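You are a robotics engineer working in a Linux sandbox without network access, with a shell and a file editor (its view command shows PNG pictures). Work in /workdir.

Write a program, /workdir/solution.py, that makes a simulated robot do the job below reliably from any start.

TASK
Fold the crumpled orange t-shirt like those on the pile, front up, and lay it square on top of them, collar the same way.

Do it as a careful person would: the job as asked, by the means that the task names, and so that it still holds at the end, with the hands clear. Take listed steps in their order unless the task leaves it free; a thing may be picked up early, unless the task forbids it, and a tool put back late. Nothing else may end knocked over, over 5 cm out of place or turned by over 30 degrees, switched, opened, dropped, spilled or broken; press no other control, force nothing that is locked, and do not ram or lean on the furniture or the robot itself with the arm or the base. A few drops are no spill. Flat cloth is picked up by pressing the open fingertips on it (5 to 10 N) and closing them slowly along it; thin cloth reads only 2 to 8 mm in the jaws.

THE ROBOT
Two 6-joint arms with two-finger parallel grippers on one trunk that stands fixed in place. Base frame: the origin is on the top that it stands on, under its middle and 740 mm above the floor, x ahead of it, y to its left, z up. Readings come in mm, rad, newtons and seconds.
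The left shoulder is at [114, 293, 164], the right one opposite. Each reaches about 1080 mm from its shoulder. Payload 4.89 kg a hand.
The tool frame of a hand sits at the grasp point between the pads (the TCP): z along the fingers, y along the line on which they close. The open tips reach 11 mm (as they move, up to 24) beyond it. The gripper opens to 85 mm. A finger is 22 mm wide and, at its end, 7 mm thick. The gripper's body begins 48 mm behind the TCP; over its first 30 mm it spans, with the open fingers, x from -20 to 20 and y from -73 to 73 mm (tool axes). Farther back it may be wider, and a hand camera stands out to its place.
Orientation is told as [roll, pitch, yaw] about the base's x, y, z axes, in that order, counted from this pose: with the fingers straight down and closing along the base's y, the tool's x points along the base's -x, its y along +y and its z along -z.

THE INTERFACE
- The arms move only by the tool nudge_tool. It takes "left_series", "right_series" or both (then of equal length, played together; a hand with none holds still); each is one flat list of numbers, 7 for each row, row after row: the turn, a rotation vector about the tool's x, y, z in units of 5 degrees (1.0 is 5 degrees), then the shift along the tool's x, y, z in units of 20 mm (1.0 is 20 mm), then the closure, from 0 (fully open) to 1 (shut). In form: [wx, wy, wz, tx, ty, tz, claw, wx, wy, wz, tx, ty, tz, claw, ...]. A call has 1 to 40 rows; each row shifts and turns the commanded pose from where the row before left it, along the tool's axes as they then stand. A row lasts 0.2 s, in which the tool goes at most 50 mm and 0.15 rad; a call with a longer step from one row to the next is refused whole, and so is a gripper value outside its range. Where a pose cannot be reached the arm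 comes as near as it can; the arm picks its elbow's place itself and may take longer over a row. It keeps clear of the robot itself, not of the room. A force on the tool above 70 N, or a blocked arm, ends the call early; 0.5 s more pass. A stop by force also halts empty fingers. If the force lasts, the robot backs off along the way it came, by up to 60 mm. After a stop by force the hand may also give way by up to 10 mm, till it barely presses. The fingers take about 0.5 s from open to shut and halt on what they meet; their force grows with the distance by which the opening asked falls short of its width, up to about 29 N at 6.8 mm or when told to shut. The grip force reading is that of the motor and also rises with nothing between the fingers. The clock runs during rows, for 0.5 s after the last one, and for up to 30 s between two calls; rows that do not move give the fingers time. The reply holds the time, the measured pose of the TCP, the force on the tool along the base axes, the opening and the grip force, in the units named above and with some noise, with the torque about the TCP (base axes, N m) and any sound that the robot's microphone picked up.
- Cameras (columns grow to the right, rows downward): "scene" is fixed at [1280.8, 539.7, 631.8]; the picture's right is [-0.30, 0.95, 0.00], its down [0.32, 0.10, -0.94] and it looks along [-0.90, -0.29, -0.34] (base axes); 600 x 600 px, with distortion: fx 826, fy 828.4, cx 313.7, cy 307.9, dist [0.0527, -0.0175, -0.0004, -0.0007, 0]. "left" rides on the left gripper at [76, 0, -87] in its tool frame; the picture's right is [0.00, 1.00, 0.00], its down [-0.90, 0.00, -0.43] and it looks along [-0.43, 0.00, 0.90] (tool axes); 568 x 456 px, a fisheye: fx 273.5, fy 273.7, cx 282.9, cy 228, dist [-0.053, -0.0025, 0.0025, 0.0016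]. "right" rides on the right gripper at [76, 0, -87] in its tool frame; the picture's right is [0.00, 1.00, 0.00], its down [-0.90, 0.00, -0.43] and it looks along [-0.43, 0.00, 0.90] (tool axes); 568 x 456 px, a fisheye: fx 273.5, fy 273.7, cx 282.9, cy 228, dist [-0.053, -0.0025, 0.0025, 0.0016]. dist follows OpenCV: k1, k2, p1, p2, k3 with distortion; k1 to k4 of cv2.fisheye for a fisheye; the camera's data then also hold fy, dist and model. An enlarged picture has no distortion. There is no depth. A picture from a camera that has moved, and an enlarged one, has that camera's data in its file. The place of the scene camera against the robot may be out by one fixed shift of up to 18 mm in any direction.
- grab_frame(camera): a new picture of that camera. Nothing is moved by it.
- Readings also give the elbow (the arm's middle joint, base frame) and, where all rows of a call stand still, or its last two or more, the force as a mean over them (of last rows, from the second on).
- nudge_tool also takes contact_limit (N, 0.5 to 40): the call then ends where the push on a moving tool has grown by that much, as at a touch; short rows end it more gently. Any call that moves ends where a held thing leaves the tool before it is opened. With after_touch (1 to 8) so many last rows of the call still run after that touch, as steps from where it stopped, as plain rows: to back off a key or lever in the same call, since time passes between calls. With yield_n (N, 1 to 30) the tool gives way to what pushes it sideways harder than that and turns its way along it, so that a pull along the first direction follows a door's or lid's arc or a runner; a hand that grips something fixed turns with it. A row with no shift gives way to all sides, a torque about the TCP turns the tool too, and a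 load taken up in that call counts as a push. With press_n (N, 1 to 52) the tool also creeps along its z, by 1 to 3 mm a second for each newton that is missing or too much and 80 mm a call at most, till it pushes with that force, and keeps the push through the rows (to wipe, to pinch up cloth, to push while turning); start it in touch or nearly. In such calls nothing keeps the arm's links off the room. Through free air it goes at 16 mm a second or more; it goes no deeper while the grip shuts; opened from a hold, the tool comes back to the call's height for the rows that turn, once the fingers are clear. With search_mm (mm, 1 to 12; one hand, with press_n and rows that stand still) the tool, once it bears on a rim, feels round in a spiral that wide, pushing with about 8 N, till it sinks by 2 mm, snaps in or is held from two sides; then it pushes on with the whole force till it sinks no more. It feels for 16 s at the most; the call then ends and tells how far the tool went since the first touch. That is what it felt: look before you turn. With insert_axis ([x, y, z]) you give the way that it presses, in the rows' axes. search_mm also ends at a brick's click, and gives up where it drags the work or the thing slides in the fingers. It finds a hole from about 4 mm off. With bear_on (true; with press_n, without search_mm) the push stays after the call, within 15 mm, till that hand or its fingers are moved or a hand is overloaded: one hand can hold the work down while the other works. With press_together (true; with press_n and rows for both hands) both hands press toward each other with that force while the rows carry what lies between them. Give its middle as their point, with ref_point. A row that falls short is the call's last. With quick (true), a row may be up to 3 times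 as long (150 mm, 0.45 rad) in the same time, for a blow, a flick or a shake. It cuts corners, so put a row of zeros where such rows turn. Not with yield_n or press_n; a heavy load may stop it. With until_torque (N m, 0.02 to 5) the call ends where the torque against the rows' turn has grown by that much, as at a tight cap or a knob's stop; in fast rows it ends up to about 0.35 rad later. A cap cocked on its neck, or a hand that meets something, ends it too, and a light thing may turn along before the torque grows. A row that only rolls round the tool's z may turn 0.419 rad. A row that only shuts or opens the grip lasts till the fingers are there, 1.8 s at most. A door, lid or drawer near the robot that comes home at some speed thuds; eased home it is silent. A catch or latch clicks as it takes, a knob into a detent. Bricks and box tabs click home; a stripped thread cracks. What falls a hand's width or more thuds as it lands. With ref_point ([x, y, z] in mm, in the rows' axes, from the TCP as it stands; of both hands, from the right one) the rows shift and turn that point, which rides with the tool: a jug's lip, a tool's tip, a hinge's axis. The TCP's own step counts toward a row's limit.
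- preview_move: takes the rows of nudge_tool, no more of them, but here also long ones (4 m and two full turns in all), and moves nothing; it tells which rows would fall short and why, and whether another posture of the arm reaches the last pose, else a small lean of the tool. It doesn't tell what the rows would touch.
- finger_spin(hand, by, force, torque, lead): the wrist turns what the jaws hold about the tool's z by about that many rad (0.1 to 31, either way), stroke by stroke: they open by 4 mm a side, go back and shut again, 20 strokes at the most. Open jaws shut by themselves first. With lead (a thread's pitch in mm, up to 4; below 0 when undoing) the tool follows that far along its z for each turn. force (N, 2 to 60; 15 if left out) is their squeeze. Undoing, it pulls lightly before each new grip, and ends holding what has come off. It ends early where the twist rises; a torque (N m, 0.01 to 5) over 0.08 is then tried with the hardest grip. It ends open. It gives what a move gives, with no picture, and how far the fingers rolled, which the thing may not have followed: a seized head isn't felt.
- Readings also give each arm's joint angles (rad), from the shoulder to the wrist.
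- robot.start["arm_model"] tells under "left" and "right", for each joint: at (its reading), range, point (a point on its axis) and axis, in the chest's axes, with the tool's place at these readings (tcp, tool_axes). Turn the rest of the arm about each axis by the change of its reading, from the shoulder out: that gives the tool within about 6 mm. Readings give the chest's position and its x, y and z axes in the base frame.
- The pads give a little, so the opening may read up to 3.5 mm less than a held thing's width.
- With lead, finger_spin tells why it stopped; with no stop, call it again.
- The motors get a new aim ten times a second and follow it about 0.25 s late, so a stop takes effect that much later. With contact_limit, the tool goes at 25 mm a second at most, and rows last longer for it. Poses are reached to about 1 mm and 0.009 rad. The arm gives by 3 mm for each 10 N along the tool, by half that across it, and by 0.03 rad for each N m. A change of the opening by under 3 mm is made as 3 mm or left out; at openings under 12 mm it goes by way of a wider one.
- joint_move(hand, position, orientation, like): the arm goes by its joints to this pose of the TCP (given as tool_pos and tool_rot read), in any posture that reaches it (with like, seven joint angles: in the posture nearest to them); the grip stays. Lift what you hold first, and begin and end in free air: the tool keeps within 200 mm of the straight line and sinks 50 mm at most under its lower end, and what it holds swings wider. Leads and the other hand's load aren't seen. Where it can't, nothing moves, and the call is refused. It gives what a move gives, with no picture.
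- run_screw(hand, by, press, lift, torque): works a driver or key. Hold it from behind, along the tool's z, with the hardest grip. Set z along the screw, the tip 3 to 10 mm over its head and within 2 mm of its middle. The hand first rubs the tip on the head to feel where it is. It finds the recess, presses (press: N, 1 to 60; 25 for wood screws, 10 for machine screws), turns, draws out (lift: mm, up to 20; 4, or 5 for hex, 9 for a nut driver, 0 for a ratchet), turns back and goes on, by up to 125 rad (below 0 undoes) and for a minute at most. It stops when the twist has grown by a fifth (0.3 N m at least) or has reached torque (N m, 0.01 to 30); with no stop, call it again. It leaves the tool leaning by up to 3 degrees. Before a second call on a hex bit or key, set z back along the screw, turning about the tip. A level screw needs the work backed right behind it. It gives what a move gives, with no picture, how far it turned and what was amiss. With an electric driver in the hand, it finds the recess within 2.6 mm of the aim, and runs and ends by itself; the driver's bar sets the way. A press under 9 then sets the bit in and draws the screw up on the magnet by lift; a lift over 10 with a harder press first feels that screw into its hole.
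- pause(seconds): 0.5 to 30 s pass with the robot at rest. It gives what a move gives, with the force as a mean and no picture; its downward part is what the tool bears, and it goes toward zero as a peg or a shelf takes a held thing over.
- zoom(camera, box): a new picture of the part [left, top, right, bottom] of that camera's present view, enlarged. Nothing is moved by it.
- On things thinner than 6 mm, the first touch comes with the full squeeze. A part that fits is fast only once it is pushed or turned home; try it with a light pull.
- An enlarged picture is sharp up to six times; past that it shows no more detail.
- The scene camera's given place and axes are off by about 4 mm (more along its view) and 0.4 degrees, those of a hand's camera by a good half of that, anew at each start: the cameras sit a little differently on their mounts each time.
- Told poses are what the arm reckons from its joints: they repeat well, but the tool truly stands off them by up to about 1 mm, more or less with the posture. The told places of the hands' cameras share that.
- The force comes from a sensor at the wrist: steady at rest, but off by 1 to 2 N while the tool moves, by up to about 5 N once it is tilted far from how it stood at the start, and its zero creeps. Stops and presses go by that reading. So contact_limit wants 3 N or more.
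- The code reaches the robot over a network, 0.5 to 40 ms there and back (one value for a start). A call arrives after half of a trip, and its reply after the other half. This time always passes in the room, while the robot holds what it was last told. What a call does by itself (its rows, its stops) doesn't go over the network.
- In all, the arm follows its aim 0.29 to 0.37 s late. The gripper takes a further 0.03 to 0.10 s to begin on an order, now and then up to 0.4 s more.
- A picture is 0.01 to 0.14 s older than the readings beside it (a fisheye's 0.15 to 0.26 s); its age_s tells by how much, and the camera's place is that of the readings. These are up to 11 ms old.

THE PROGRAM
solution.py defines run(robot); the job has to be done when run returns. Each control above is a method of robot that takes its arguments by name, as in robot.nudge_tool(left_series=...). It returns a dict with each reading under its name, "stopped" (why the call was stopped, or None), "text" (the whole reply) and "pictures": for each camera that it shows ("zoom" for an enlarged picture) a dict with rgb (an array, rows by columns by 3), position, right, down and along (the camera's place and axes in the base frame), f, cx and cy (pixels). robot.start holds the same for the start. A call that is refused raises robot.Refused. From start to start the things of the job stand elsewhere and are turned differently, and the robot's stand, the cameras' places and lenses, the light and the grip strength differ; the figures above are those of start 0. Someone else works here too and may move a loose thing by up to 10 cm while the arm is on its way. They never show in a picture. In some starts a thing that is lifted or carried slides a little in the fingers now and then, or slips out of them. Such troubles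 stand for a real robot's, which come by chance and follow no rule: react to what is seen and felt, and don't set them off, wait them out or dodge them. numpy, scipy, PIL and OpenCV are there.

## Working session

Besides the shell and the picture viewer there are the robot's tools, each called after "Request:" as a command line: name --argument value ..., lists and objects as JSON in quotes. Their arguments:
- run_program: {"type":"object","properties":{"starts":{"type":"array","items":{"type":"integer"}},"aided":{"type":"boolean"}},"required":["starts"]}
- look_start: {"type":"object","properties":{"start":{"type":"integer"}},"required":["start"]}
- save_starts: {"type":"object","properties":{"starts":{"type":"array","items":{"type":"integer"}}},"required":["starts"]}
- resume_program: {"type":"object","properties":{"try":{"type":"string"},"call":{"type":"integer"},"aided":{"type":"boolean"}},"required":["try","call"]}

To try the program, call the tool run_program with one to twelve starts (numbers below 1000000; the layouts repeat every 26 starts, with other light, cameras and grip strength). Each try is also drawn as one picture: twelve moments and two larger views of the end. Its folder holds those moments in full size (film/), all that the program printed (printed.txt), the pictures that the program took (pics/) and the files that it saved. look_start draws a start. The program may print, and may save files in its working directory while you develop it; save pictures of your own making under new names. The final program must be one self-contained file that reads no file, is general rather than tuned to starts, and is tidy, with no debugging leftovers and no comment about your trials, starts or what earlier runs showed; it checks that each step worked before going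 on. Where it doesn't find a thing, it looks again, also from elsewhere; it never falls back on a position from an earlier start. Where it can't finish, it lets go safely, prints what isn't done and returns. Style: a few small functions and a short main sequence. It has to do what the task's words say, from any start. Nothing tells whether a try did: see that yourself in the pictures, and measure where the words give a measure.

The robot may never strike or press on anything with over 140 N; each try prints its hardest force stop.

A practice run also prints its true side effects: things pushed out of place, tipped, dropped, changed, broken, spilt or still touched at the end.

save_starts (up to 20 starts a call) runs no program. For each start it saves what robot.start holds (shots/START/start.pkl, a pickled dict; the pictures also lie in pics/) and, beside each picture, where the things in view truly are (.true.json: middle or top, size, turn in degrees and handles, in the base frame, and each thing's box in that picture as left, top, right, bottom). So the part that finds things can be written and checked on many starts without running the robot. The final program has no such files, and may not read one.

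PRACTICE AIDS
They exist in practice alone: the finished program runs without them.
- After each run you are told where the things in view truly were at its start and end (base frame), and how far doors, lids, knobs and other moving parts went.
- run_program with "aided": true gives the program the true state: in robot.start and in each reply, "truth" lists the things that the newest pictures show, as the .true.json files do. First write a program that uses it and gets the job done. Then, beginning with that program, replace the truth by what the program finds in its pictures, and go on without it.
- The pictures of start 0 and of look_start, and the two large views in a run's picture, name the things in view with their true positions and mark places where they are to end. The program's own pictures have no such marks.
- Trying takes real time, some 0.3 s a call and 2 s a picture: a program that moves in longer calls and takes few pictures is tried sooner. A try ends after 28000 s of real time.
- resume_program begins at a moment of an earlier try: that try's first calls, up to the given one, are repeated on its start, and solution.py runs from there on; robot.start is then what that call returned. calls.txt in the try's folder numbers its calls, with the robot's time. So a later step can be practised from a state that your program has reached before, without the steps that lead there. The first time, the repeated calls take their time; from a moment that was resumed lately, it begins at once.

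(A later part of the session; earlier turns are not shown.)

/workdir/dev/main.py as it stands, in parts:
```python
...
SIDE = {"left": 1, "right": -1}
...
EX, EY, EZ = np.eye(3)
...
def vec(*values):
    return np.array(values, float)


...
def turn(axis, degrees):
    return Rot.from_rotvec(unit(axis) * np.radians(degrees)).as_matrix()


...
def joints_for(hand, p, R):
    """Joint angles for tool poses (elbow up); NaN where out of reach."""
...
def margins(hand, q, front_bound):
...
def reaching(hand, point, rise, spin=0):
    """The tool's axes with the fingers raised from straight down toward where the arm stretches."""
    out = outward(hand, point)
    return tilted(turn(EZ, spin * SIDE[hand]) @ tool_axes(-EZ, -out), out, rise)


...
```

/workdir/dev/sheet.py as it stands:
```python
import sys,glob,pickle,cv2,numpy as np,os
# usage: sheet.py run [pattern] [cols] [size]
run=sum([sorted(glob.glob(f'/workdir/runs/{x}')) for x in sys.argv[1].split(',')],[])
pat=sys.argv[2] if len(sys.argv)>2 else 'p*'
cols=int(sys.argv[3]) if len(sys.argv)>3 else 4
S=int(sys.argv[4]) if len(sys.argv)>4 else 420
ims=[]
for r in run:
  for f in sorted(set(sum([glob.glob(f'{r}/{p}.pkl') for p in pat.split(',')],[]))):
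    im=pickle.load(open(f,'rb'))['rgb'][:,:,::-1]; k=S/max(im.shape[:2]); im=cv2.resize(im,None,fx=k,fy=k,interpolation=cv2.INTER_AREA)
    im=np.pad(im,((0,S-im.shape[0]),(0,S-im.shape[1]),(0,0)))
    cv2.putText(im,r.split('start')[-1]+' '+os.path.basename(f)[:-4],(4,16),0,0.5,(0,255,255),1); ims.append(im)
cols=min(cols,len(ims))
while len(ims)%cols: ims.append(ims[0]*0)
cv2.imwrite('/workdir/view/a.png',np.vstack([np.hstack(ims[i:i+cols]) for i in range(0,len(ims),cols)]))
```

```bash
cd /workdir; ls runs/016_start1015 runs/015_start1015; head -5 runs/016_start1015/calls.txt | cut -c1-200; wc -l runs/01[0-6]_start1015/calls.txt; head -3 runs/015_start1015/log.txt runs/016_start1015/log.txt runs/014_start1015/log.txt| cut -c1-200; tail -2 runs/015_start1015/log.txt runs/016_start1015/log.txt | cut -c1-200; nproc
```

```text
runs/015_start1015:
calls.txt
film
film.png
log.txt
p00_left_.pkl
p01_right_.pkl
p02_scene_.pkl
p03_left_.pkl
p04_scene_.pkl
p05_scene_.pkl
p06_scene_.pkl
p07_right_.pkl
p08_right_.pkl
p09_right_.pkl
p10_left_.pkl
p11_right_.pkl
pics
printed.txt
solution.py

runs/016_start1015:
calls.txt
film
film.png
log.txt
p00_left_.pkl
p01_right_.pkl
p02_scene_.pkl
p03_left_.pkl
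p04_scene_.pkl
p05_scene_.pkl
p06_scene_.pkl
p07_right_.pkl
p08_right_.pkl
p09_left_.pkl
p10_right_.pkl
pics
printed.txt
solution.py
1 1.9 s nudge_tool
2 3.2 s nudge_tool
3 3.3 s grab_frame
4 3.3 s grab_frame
5 5.8 s nudge_tool
   81 runs/011_start1015/calls.txt
   66 runs/012_start1015/calls.txt
   84 runs/013_start1015/calls.txt
   95 runs/014_start1015/calls.txt
   96 runs/015_start1015/calls.txt
   95 runs/016_start1015/calls.txt
  517 total
==> runs/015_start1015/log.txt <==
variant 0 03:13:44
  #1 mv6 t=120.7 r=52 L[431 189  33] F[-0.2 -0.1 -1.6] w3.1 R[ 431 -451   32] F[-0.2  4.   0.2] w3.1 
  #2 mv7 t=122.9 r=86 L[470 190 119] F[-0.9  2.3 -3.3] w39.9 R[ 470 -451  118] F[-0.6  0.   0.1] w39.5 

==> runs/016_start1015/log.txt <==
variant 1 03:34:15
  #1 mv6 t=120.7 r=29 L[431 189  33] F[-0.2 -0.1 -1.6] w3.1 R[ 431 -451   32] F[-0.2  4.   0.2] w3.1 
  #2 mv7 t=122.9 r=57 L[470 190 119] F[-1.2  2.  -3.7] w39.9 R[ 470 -450  118] F[-0.6  0.   0.1] w39.5 

==> runs/014_start1015/log.txt <==
variant 2 02:53:51
  #1 mv6 t=120.7 r=49 L[431 189  33] F[-0.2 -0.1 -1.6] w3.1 R[ 431 -451   32] F[-0.2  4.   0.2] w3.1 
  #2 mv7 t=122.9 r=96 L[470 190 119] F[-1.1  2.1 -3.3] w39.9 R[ 470 -451  118] F[-0.4  0.2  0.3] w39.5 
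2tail: option used in invalid context -- 2
```

```bash
cd /workdir; grep -h "would meet" runs/*/log.txt | cut -c1-420; cat > /tmp/t5.py <<'E'
import sys; sys.path.insert(0,'/workdir/dev')
exec(open('/workdir/dev/main.py').read())
np.set_printoptions(suppress=True,precision=2,linewidth=200)
hand='left'; point=vec(330.7,-97.1,263.8)
for rise in (100,85,70,55):
  for swing in (0,15,-15,30,-30,45,-45,60,-60):
    a=turn(EZ,swing*SIDE[hand])@reaching(hand,point,rise)
    p=point-110*a[:,2]-45*EZ
    q=joints_for(hand,[point,p],[a,a])
    m=margins(hand,q,900); k=min(m,key=lambda k:m[k].min())
    print(rise,swing,p.round(),q[1],k,m[k].min().round(), 'back',m['back'].round(),'mast',m['mast'].round())
E
python /tmp/t5.py; cat runs/017_start1006/printed.txt; cat dev/fake.py
```

```text
  #78 mv7 t=150.1 r=1679 L[239  51  70] F[ 1.2 -1.2  1.1] w40.0 R[409  74  86] F[-0.6 -0.3  0. ] w40.4  left hand out of reach, approached as far as the arm can: row 6 (row 6: the arm would meet the robot's body; short by 18
  #14 mv6 t=14.3 r=45 L[70 94 24] F[-0.3 -1.  -0.5] w69.8  left hand out of reach, approached as far as the arm can: row 1 (row 1: the arm would meet the robot's body; short by 5.
  #39 mv24 t=65.3 r=879 L[148 292 182] F[  4.1 -12.9   0.1] w4.5 R[ 145 -285  182] F[-0.2 11.2  0. ] w2.5  left hand out of reach, approached as far as the arm can: row 20 (row 20: the arm would meet the robot's body; short by  right hand out of reach, approached as far as the arm can: row 20 (row 20: the arm would meet the robot's body; short by
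  #19 mv23 t=164.2 r=857 L[284 329  36] F[-0.1 -1.3 -0.5] w5.2 R[481 111  38] F[-0.1 -0.5 -0.2] w3.1  left hand out of reach, approached as far as the arm can: row 3 (row 3: the arm would meet the robot's body; short by 19
  #24 mv20 t=169.1 r=1003 L[284 329  36] F[ 0.2 -1.7 -0.4] w5.2  left hand out of reach, approached as far as the arm can: row 1 (row 1: the arm would meet the robot's body; short by 27
  #26 mv11 t=170.0 r=1028 L[284 329  36] F[-0.1 -1.3 -0.6] w5.2  left hand out of reach, approached as far as the arm can: row 1 (row 1: the arm would meet the robot's body; short by 46
  #83 mv26 t=152.2 r=3761 L[146 320 159] F[ 0.5 -5.  -0.3] w3.1 R[ 148 -319  162] F[0.3 7.5 0.1] w3.1  left hand out of reach, approached as far as the arm can: row 23 (row 23: the arm would meet the robot's body; short by  right hand out of reach, approached as far as the arm can: row 23 (row 23: the arm would meet the robot's body; short by
  #56 mv24 t=98.9 r=3058 L[140 282 186] F[ 2.1 -3.9 -0.2] w3.6 R[ 140 -282  185] F[ 3.9  4.8 -3.1] w2.7  left hand out of reach, approached as far as the arm can: row 20 (row 20: the arm would meet the robot's body; short by 
100 0 [260. -15. 200.] [ 0.86  0.86  2.5  -1.18  1.57 -0.  ] joint -10.0 back [145. 145.] mast [64. 84.]
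100 15 [241. -36. 200.] [ 1.19  0.83  2.31  4.92  2.16 -0.12] joint -47.0 back [131. 121.] mast [ 6. -0.]
100 -15 [283.   0. 200.] [ 0.44  0.87  2.55 -1.07  0.91  0.14] table 12.0 back [163. 190.] mast [129. 122.]
100 30 [228. -62. 200.] [ 1.38  0.85  2.04  4.8   2.59 -0.29] mast -61.0 back [123. 114.] mast [ -8. -61.]
100 -30 [310.   9. 200.] [ 0.19  0.81  2.41 -1.06  0.42  0.41] joint 17.0 back [181. 222.] mast [195. 161.]
100 45 [223. -89. 200.] [ 1.45  0.93  1.66  4.9   2.88 -0.73] fore -63.0 back [119. 112.] mast [51. -7.]
100 -45 [338.  11. 200.] [ 0.12  0.68  2.09 -0.66  0.18  1.29] joint -20.0 back [191. 232.] mast [206. 195.]
100 60 [ 224. -118.  200.] [ 1.46  0.92  1.25 -0.55  2.95 -2.  ] fore -64.0 back [117. 112.] mast [37. -5.]
100 -60 [366.   5. 200.] [0.14 0.54 1.89 0.12 0.26 2.42] joint -19.0 back [196. 230.] mast [204. 195.]
85 0 [259. -14. 228.] [0.86 0.48 2.63 4.59 1.57 0.  ] joint 51.0 back [145. 145.] mast [84. 87.]
85 15 [240. -36. 228.] [1.2  0.51 2.44 4.42 2.17 0.06] mast 37.0 back [130. 120.] mast [37. 39.]
85 -15 [283.   1. 228.] [ 0.43  0.48  2.7   4.64  0.89 -0.07] foot 29.0 back [164. 191.] mast [137. 142.]
85 30 [227. -61. 228.] [1.38 0.58 2.21 4.19 2.62 0.15] mast -31.0 back [122. 113.] mast [ 14. -31.]
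85 -30 [310.  11. 228.] [ 0.18  0.46  2.63  4.43  0.38 -0.22] joint 38.0 back [181. 225.] mast [191. 183.]
85 45 [221. -89. 228.] [1.46 0.64 2.02 3.78 2.94 0.44] mast -31.0 back [119. 112.] mast [ 29. -31.]
85 -45 [339.  12. 228.] [ 0.11  0.21  2.59  3.21  0.1  -1.16] joint -46.0 back [192. 234.] mast [205. 194.]
85 60 [ 223. -118.  228.] [1.47 0.44 1.75 1.42 3.02 2.35] joint -39.0 back [117. 112.] mast [58. 32.]
85 -60 [367.   6. 228.] [ 0.13  0.14  2.1   1.08  0.22 -2.74] joint -44.0 back [196. 231.] mast [204. 195.]
70 0 [263. -19. 256.] [ 0.86  0.03  2.61  3.86  1.57 -0.  ] foot 67.0 back [145. 145.] mast [128. 116.]
70 15 [245. -39. 256.] [1.16 0.15 2.46 3.77 2.1  0.22] fore 64.0 back [131. 122.] mast [98. 76.]
70 -15 [286.  -4. 256.] [ 0.49 -0.05  2.67  3.77  0.99 -0.24] foot 41.0 back [162. 166.] mast [166. 166.]
70 30 [233. -63. 256.] [1.34 0.25 2.27 3.5  2.49 0.5 ] mast 3.0 back [124. 115.] mast [66.  3.]
70 -30 [311.   4. 256.] [ 0.25 -0.08  2.63  3.41  0.56 -0.62] foot 58.0 back [178. 181.] mast [207. 197.]
70 45 [228. -90. 256.] [1.42 0.29 2.09 2.93 2.73 0.98] mast -31.0 back [120. 113.] mast [ 54. -31.]
70 -45 [338.   6. 256.] [ 0.17 -0.13  2.47  2.61  0.36 -1.28] joint 34.0 back [188. 170.] mast [207. 195.]
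70 60 [ 229. -117.  256.] [1.43 0.33 1.81 2.01 2.79 1.72] mast 16.0 back [118. 112.] mast [69. 16.]
70 -60 [365.   1. 256.] [ 0.18 -0.03  2.17  1.74  0.38 -2.  ] joint 33.0 back [192. 211.] mast [205. 195.]
55 0 [272. -29. 282.] [ 0.86 -0.21  2.44  3.19  1.57 -0.  ] fore 83.0 back [145.  88.] mast [166. 159.]
55 15 [256. -47. 282.] [ 1.1  -0.09  2.33  3.14  1.98  0.3 ] fore 70.0 back [134. 109.] mast [127. 103.]
55 -15 [291. -16. 282.] [ 0.59 -0.28  2.48  3.08  1.14 -0.32] back 75.0 back [158.  75.] mast [197. 200.]
55 30 [246. -68. 282.] [1.25 0.02 2.18 2.92 2.28 0.64] mast 51.0 back [126. 118.] mast [99. 51.]
55 -30 [314.  -9. 282.] [ 0.39 -0.28  2.43  2.81  0.82 -0.72] back 87.0 back [171.  87.] mast [217. 204.]
55 45 [241. -91. 282.] [1.33 0.12 2.   2.53 2.47 1.06] mast 22.0 back [122. 115.] mast [90. 22.]
55 -45 [337.  -7. 282.] [ 0.3  -0.22  2.29  2.38  0.65 -1.19] table 98.0 back [180. 119.] mast [211. 199.]
55 60 [ 242. -114.  282.] [1.36 0.23 1.76 2.03 2.53 1.53] fore 40.0 back [121. 114.] mast [103.  48.]
55 -60 [360. -12. 282.] [ 0.28 -0.09  2.08  1.91  0.61 -1.66] table 98.0 back [184. 173.] mast [209. 199.]
Starting again: the shoulders do not lie open
Starting again: a move was stopped: stopped in row 21 (left hand): the arm was blocked (forearm on something outside); the commanded pose is now the measured one
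"""kinematic stand-in with crude pictures, for checking that the program's moves pass the guards"""
import sys,os,pickle,json,importlib; sys.path.insert(0,'/workdir/dev'); sys.path.insert(0,'/workdir')
import numpy as np, cv2
from scipy.spatial.transform import Rotation as Rot
from lib0 import Cam,unit,vec,R0
HANDS=('left','right'); norm=np.linalg.norm
def edge_of(k):
    k%=26; return 685 if k in(11,23) else 315 if k==4 else 365 if k==19 else 410 if k in(0,6,8,12,14,15,18,22,25) else 465
HALF=np.array([(0,19),(30,17),(55,10),(77,0),(90,15),(211,58),(370,170),(285,290),(237,280),(237,672)],float); SH=np.vstack([HALF,HALF[:0:-1]*[-1,1]])
def rect(u,a,b): return np.array([(-u,a),(u,a),(u,b),(-u,b)],float)
def stripes(u): return [rect(u,217,249),rect(u,271,304)]
class Fake:
    Refused=ValueError
    def __init__(s,k,S):
        j=k if os.path.exists(f'/workdir/shots/{k}') else k%26
        s.start=pickle.load(open(f'/workdir/shots/{j}/start.pkl','rb')); s.heap=json.load(open(f'/workdir/shots/{j}/pics/000_scene.true.json'))['things'][0]
        s.st=dict(s.start); s.st['text']=''; s.S=S; s.E=edge_of(k); s.rays={}; s.last=None; s.stage=None; s.lays=0; s.opened=0
    def pose(s,h): return np.array(s.st[h+'_tool_pos']),Rot.from_euler('xyz',s.st[h+'_tool_rot']).as_matrix()@R0
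    def sync(s):
        if s.stage!=s.S._spy.stage: s.stage=s.S._spy.stage; s.opened=0; s.lays+=s.stage=='lay_open'
    def nudge_tool(s,**a):
        s.sync(); st=s.st=dict(s.st); hs=[h for h in HANDS if h+'_series' in a]; rows={h:np.reshape(a[h+'_series'],(-1,7)) for h in hs}; n=len(rows[hs[0]]); assert n<=40
        lim=(150,.45) if a.get('quick') else (50,.15)
        for i in range(n):
            if 'contact_limit' in a and len(hs)==2 and norm(s.pose('left')[0]-s.pose('right')[0])>{'take_lowest_corner':785}.get(s.stage,630): break
            for h in hs:
                p,R=s.pose(h); r=rows[h][i]
                assert norm(r[3:6])*20<=lim[0] and norm(np.radians(r[:3]*5))<=lim[1] and 0<=r[6]<=1,r
                p=p+R@r[3:6]*20; R=R@Rot.from_rotvec(np.radians(r[:3]*5)).as_matrix()
                if st[h+'_width']==4 and r[6]<.9: s.opened+=1
                st[h+'_tool_pos']=p; st[h+'_tool_rot']=Rot.from_matrix(R@R0).as_euler('xyz'); st[h+'_width']=round(max(4,85*(1-r[6])),1)
        st['time']=round(st['time']+n*.2+.6,1)
        return st
    def zoom(s,**a): return {'pictures':{'zoom':s.start['pictures']['scene']}}
    def pause(s,seconds): s.st['time']+=seconds; return s.st
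    def shapes(s):
        E=min(s.E,480); out=[]
        def put(poly,st,o,d,z): d=unit(d); A=np.array([[-d[1],d[0]],d]); out.append((poly@A+o,[x@A+o for x in st],z))
        if s.E<600: put(rect(140,0,355),stripes(141),vec(s.E-378,724),vec(1,.02),38)
        else: put(rect(140,0,355),stripes(141),vec(311,-654),vec(-1,.02),38)
        g=s.stage
        inner=s.S.INNER_CREASE+8; sh=s.S.K['shift']
        if g in('survey','pick_up') and max(s.pose(h)[0][2] for h in HANDS)<800: out.append((np.array(s.heap['corners'])[:,:2],[],5))
        if g=='take_shoulder': put(SH,stripes(145),vec(235,40),vec(.91,-.42),5)
        if g in('fold_sides','lay_open'): put(np.maximum(SH,[-20,-99]),[np.maximum(x,[30,-99]) for x in stripes(150)]*(s.lays>1),vec(min(E,465)-257,340),vec(0,-1),5)
        if g=='take_cross_fold': put(rect(141,0,665),stripes(142),vec(inner+141,350-sh),vec(0.01,-1),15)
        elif g=='stack' and not s.opened: put(np.clip(SH,[-141,0],[141,362]),stripes(142),vec(inner+141,330-sh),vec(0.01,-1),20)
        return out
    def grab_frame(s,camera):
        s.sync(); d=dict(s.start['pictures'][camera])
        if camera=='scene': return {'pictures':{camera:d}}
        p,R=s.pose(camera); d.update(position=p+R@vec(76,0,-87),right=R[:,1],down=R@unit([-.9,0,-.43]),along=R@unit([-.43,0,.9]))
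        c=Cam(d)
        if camera not in s.rays: s.rays[camera]=c.ray(np.dstack(np.indices(d['rgb'].shape[:2])[::-1]))@c.A.T
        v=s.rays[camera]@c.A; im=np.zeros(v.shape,np.uint8)+150
        def on(z): return (c.p+v*((z-c.p[2])/np.minimum(v[...,2:],-1e-3)))[...,:2]
        if s.E<600: im[on(0)[...,0]<s.E]=180
        for poly,st,z in s.shapes():
            T=np.zeros((2400,2400),np.uint8); cv2.fillPoly(T,[(poly+1200).astype(np.int32)],1)
            for x in st: cv2.fillPoly(T,[(x+1200).astype(np.int32)],2)
            m=cv2.remap(T,np.clip(on(z)+1200,-5,3000).astype(np.float32),None,cv2.INTER_NEAREST); im[m==1]=(220,115,68); im[m==2]=210
        for h in HANDS:
            q=s.pose(h)[0]
            if q[2]>800:
                for t in np.arange(0,400,6.):
                    P=q+vec(-70+t*.15,-np.sign(q[1])*(35-t*.05),-742+t); cv2.circle(im,tuple(c.project(P).astype(int).tolist()),int((4+min(t*.5,60))*273/norm(P-c.p)),(150,75,45),-1)
        d['rgb']=im; return {'pictures':{camera:d}}
if __name__=='__main__':
    import solution
    for k in sys.argv[1:]:
        importlib.reload(solution)
        d=f'/tmp/f_start{k}'; os.system(f'rm -rf {d}; mkdir -p {d}'); os.chdir(d); r=Fake(int(k),solution); solution.run(r)
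        L=open('log.txt').read().split('\n'); print(k,r.E,r.stage,L[-2],*[l for l in L if '!!' in l or ('Error' in l)][:3])
```

```bash
cd /workdir; python dev/sheet.py '015*' 'p0[2-9]*,p1*' 4 460; cut -c1-200 runs/015_start1015/log.txt
```

```text
variant 0 03:13:44
  #1 mv6 t=120.7 r=52 L[431 189  33] F[-0.2 -0.1 -1.6] w3.1 R[ 431 -451   32] F[-0.2  4.   0.2] w3.1 
  #2 mv7 t=122.9 r=86 L[470 190 119] F[-0.9  2.3 -3.3] w39.9 R[ 470 -451  118] F[-0.6  0.   0.1] w39.5 
  #3 mv8 t=125.2 r=90 L[380 191 430] F[-0.3  1.1 -0.5] w85.0 R[ 380 -191  430] F[ 0.7 -0.2 -0.5] w85.0 
  #4 p00 left [[229, -454, 2], [336, -435, 2], [233, 84, 17], [339, 59, 1], [309, 208, 2]] 27.0
  #5 p01 right
  folded_shape -> Rectangle(centre=([ 301., -114.]), collar=([-0., -1.]), length=668.0, width=274.0)
  #6 mv10 t=128.4 r=104 L[ 409 -134   27] F[-1.3  1.1  2.2] w45.5 R[ 196 -133   27] F[-0.3 -0.9  2.6] w45.1 
  #7 mv6 t=131.6 r=158 L[ 408 -134   29] F[-1.5 -0.3  5.8] w4.9 R[ 197 -133   28] F[0.4 0.6 8. ] w3.5 
  #8 mv23 t=137.1 r=436 L[ 407 -125   35] F[-1.2  2.2  8. ] w4.9 R[ 197 -124   34] F[0.4 1.9 3.5] w3.5 
  #9 p02 scene [[220, 108, 2], [324, 122, 5], [229, 82, 30], [328, 84, 11], [308, 201, 2]] 41.0
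  #10 mv7 t=139.4 r=501 L[ 408 -123  132] F[-0.7  0.2 -0.8] w39.9 R[ 196 -125  133] F[-0.2 -0.2 -0.7] w39.9 
  #11 mv8 t=141.7 r=510 L[381 230 430] F[-0.9  0.5 -1.5] w85.0 R[ 379 -249  431] F[-0.5  0.3 -0.4] w85.0 
  #12 p03 left [[221, 109, 2], [323, 123, 3], [230, 88, 30], [327, 88, 10], [309, 202, 2]] 41.0
  #13 mv9 t=144.5 r=540 L[413 103  28] F[-3.2  1.1 11.1] w61.2 
  #14 mv6 t=146.8 r=611 L[414 101  34] F[-4.2 -0.1 13.9] w8.0 
  #15 mv8 t=149.1 r=658 L[442 283  34] F[-0.5 -3.1  7.7] w7.7 
  #16 p04 scene [[294, 186, 2], [373, 250, 1], [314, 176, 30], [395, 227, 10], [314, 317, 2]] 50.0
  #17 mv6 t=151.0 r=708 L[422 425  35] F[-1.1 -2.4  3.1] w7.3 
  #18 p05 scene [[322, 278, 2], [371, 368, 1], [345, 278, 30], [400, 356, 10], [291, 408, 2]] 51.0
  #19 mv3 t=152.4 r=747 L[405 492  62] F[ 0.2 -0.4 -1.1] w7.3 
  #20 p06 scene [[353, 322, 2], [373, 425, 2], [376, 330, 30], [404, 419, 10], [291, 442, 2]] 77.0
  #21 mv10 t=155.2 r=821 R[468 380 329] F[-1.3 -0.8 -0.9] w85.0 
  #22 p07 right
  #23 mv9 t=157.8 r=883 L[340 677  85] F[ 0.7 -1.8 -0.3] w7.3 
  #24 p08 right
  #25 mv11 t=160.7 r=946 L[207 838  84] F[ 0.4 -1.2 -0.2] w6.6 
  #26 p09 right
  #27 mv1 t=161.7 r=967 L[207 838  75] F[-1.4 -0.2  7.2] w6.6 
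  #28 mv7 t=163.8 r=998 L[207 837 172] F[-0.5  0.  -0.9] w39.9 
  #29 mv7 t=165.9 r=1003 L[425 722 441] F[-1.   2.  -1.5] w85.0 
  #30 p10 left [[258, 600, 41], [218, 755, 50], [267, 684, 68], [257, 769, 50], [150, 717, 41]] 88.0
  #31 p11 right
END 165.9
```

View /workdir/view/a.png

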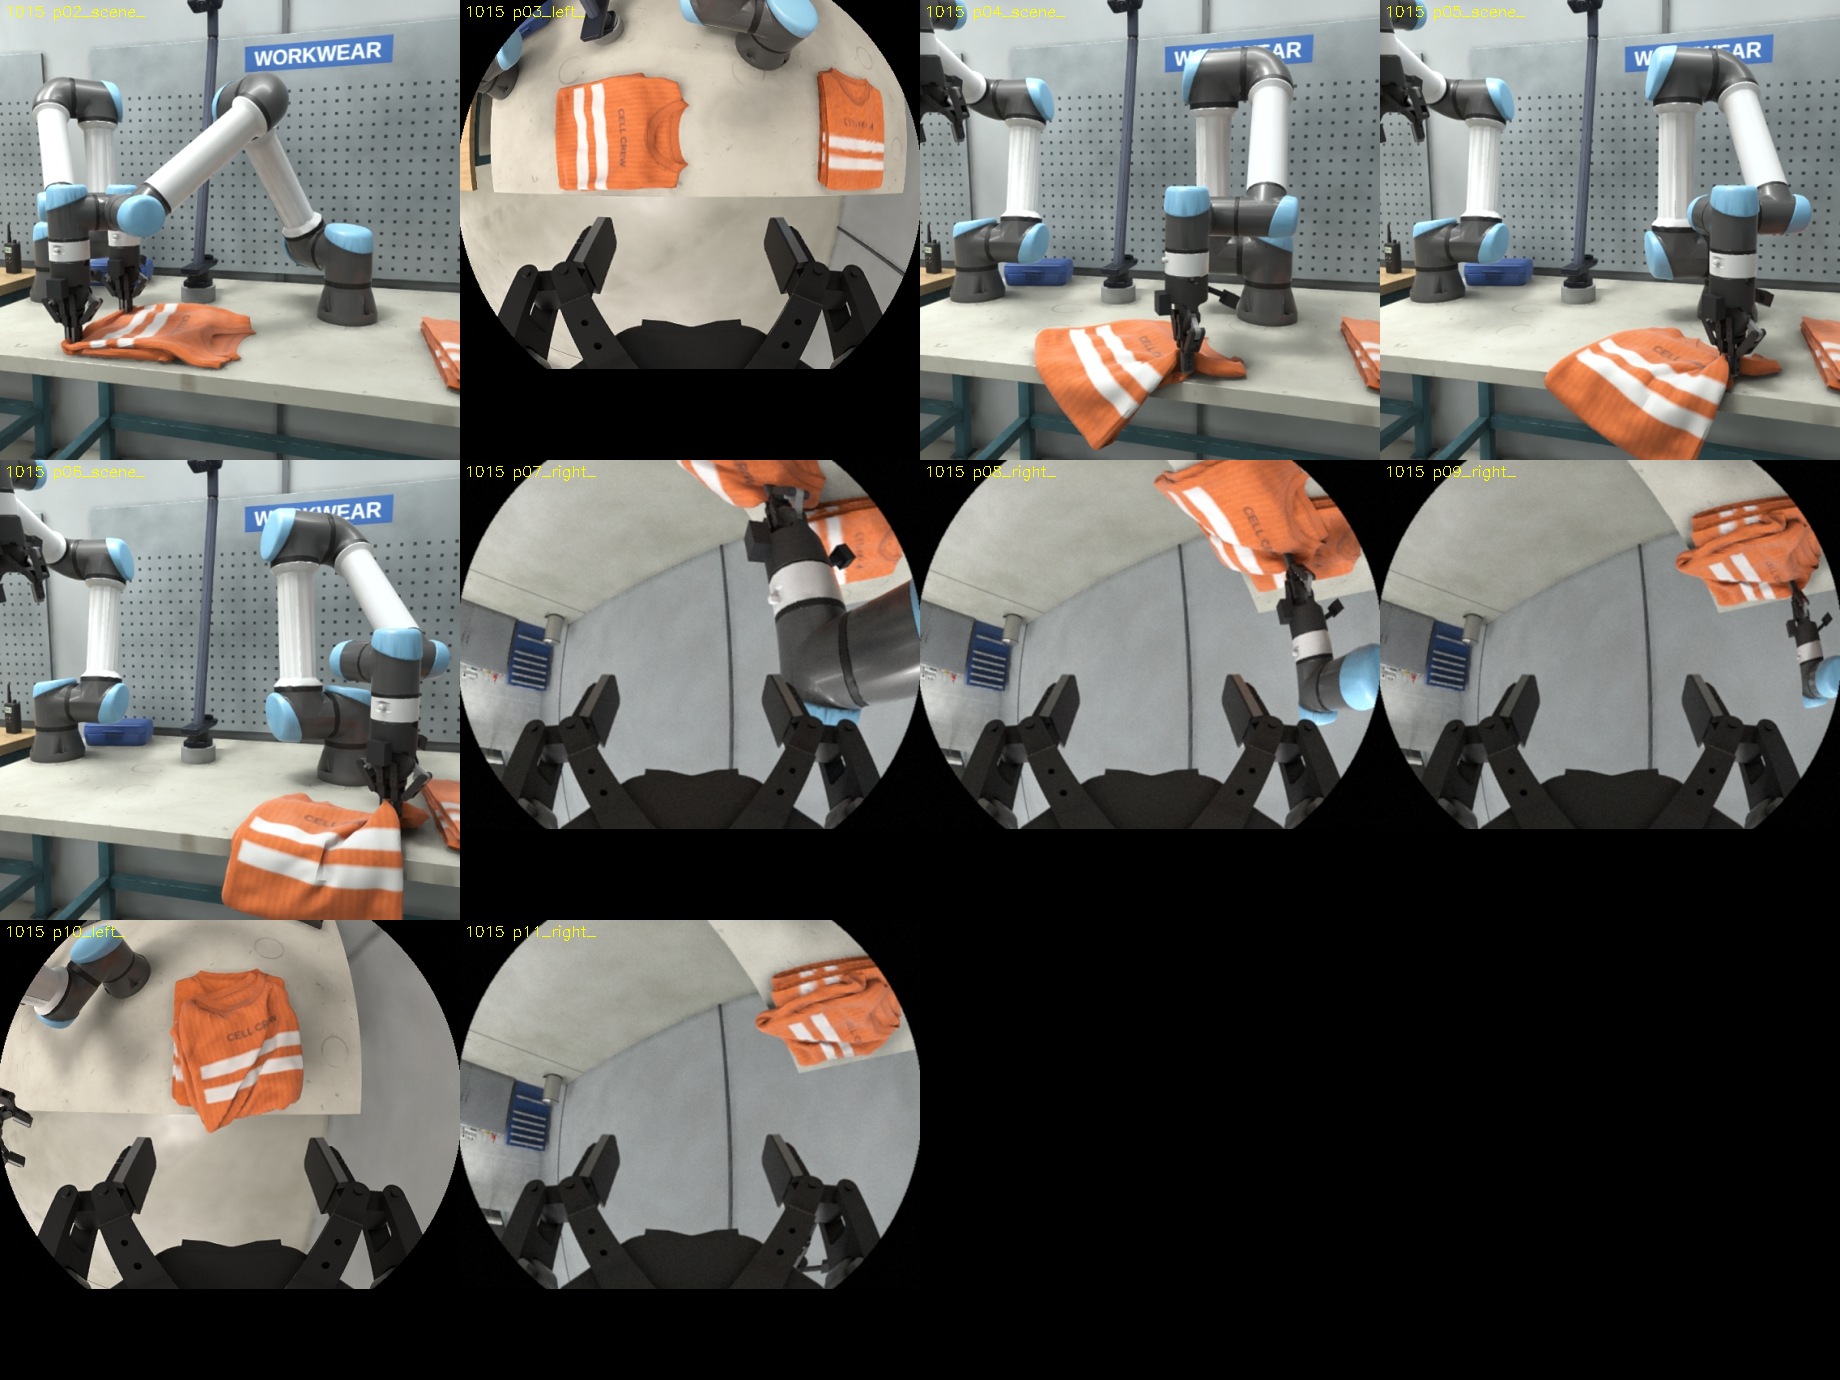

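View /workdir/runs/015_start1015/film.png

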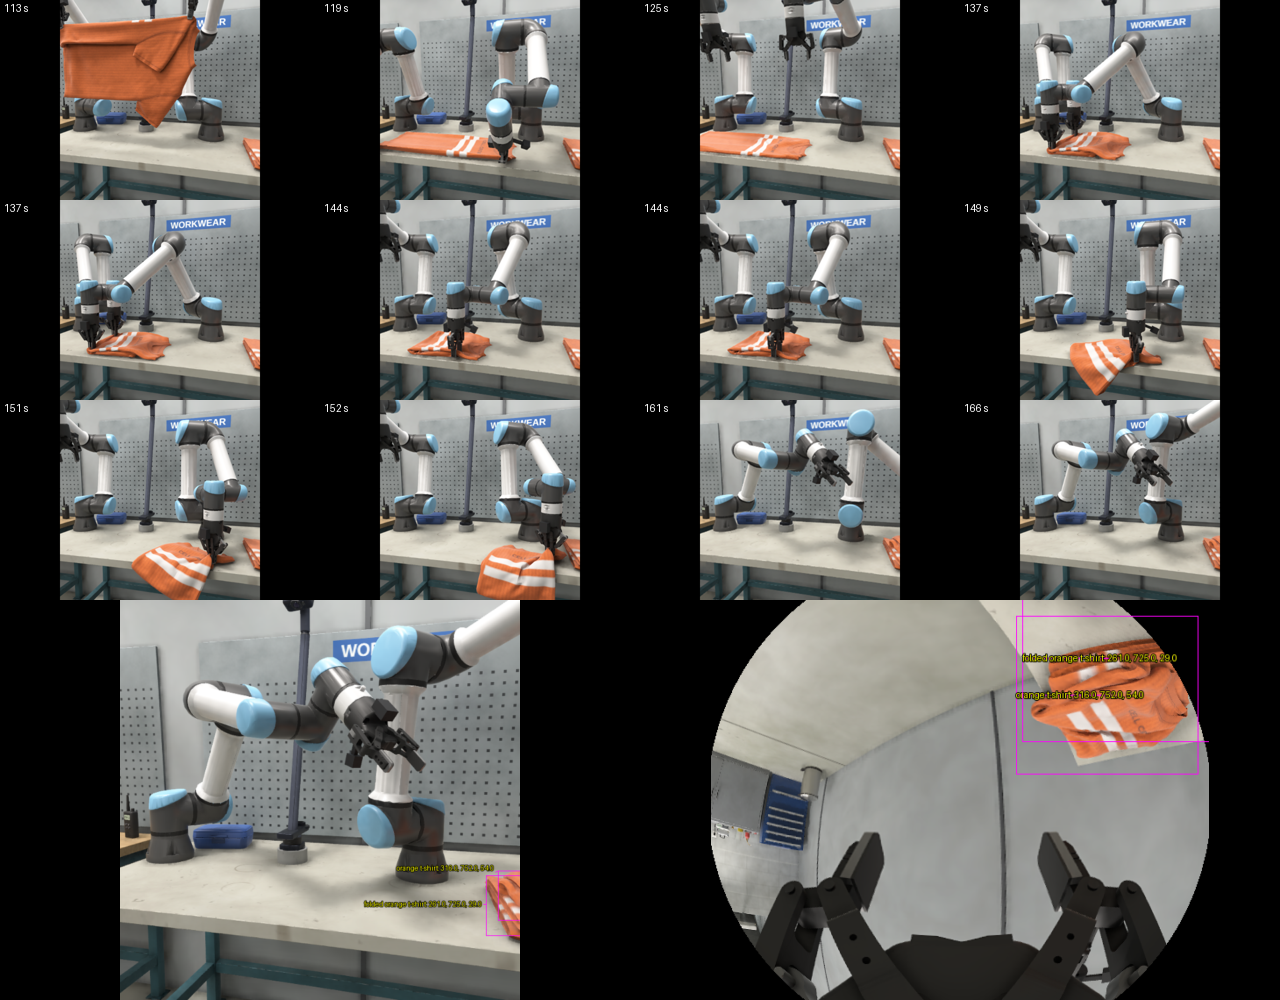

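```bash
cd /workdir; python dev/sheet.py '013*,014*,016*' 'p*scene*' 5 380; ls runs/011_start1015/*.pkl | tail -12
```

```text
runs/011_start1015/p22_right_lay_open.pkl
runs/011_start1015/p23_scene_lay_open.pkl
runs/011_start1015/p24_scene_fold_sides.pkl
runs/011_start1015/p25_scene_fold_sides.pkl
runs/011_start1015/p26_scene_fold_sides.pkl
runs/011_start1015/p27_left_fold_half.pkl
runs/011_start1015/p28_right_fold_half.pkl
runs/011_start1015/p29_scene_fold_half.pkl
runs/011_start1015/p30_scene_fold_half.pkl
runs/011_start1015/p31_scene_fold_half.pkl
runs/011_start1015/p32_left_stack.pkl
runs/011_start1015/p33_right_stack.pkl
```

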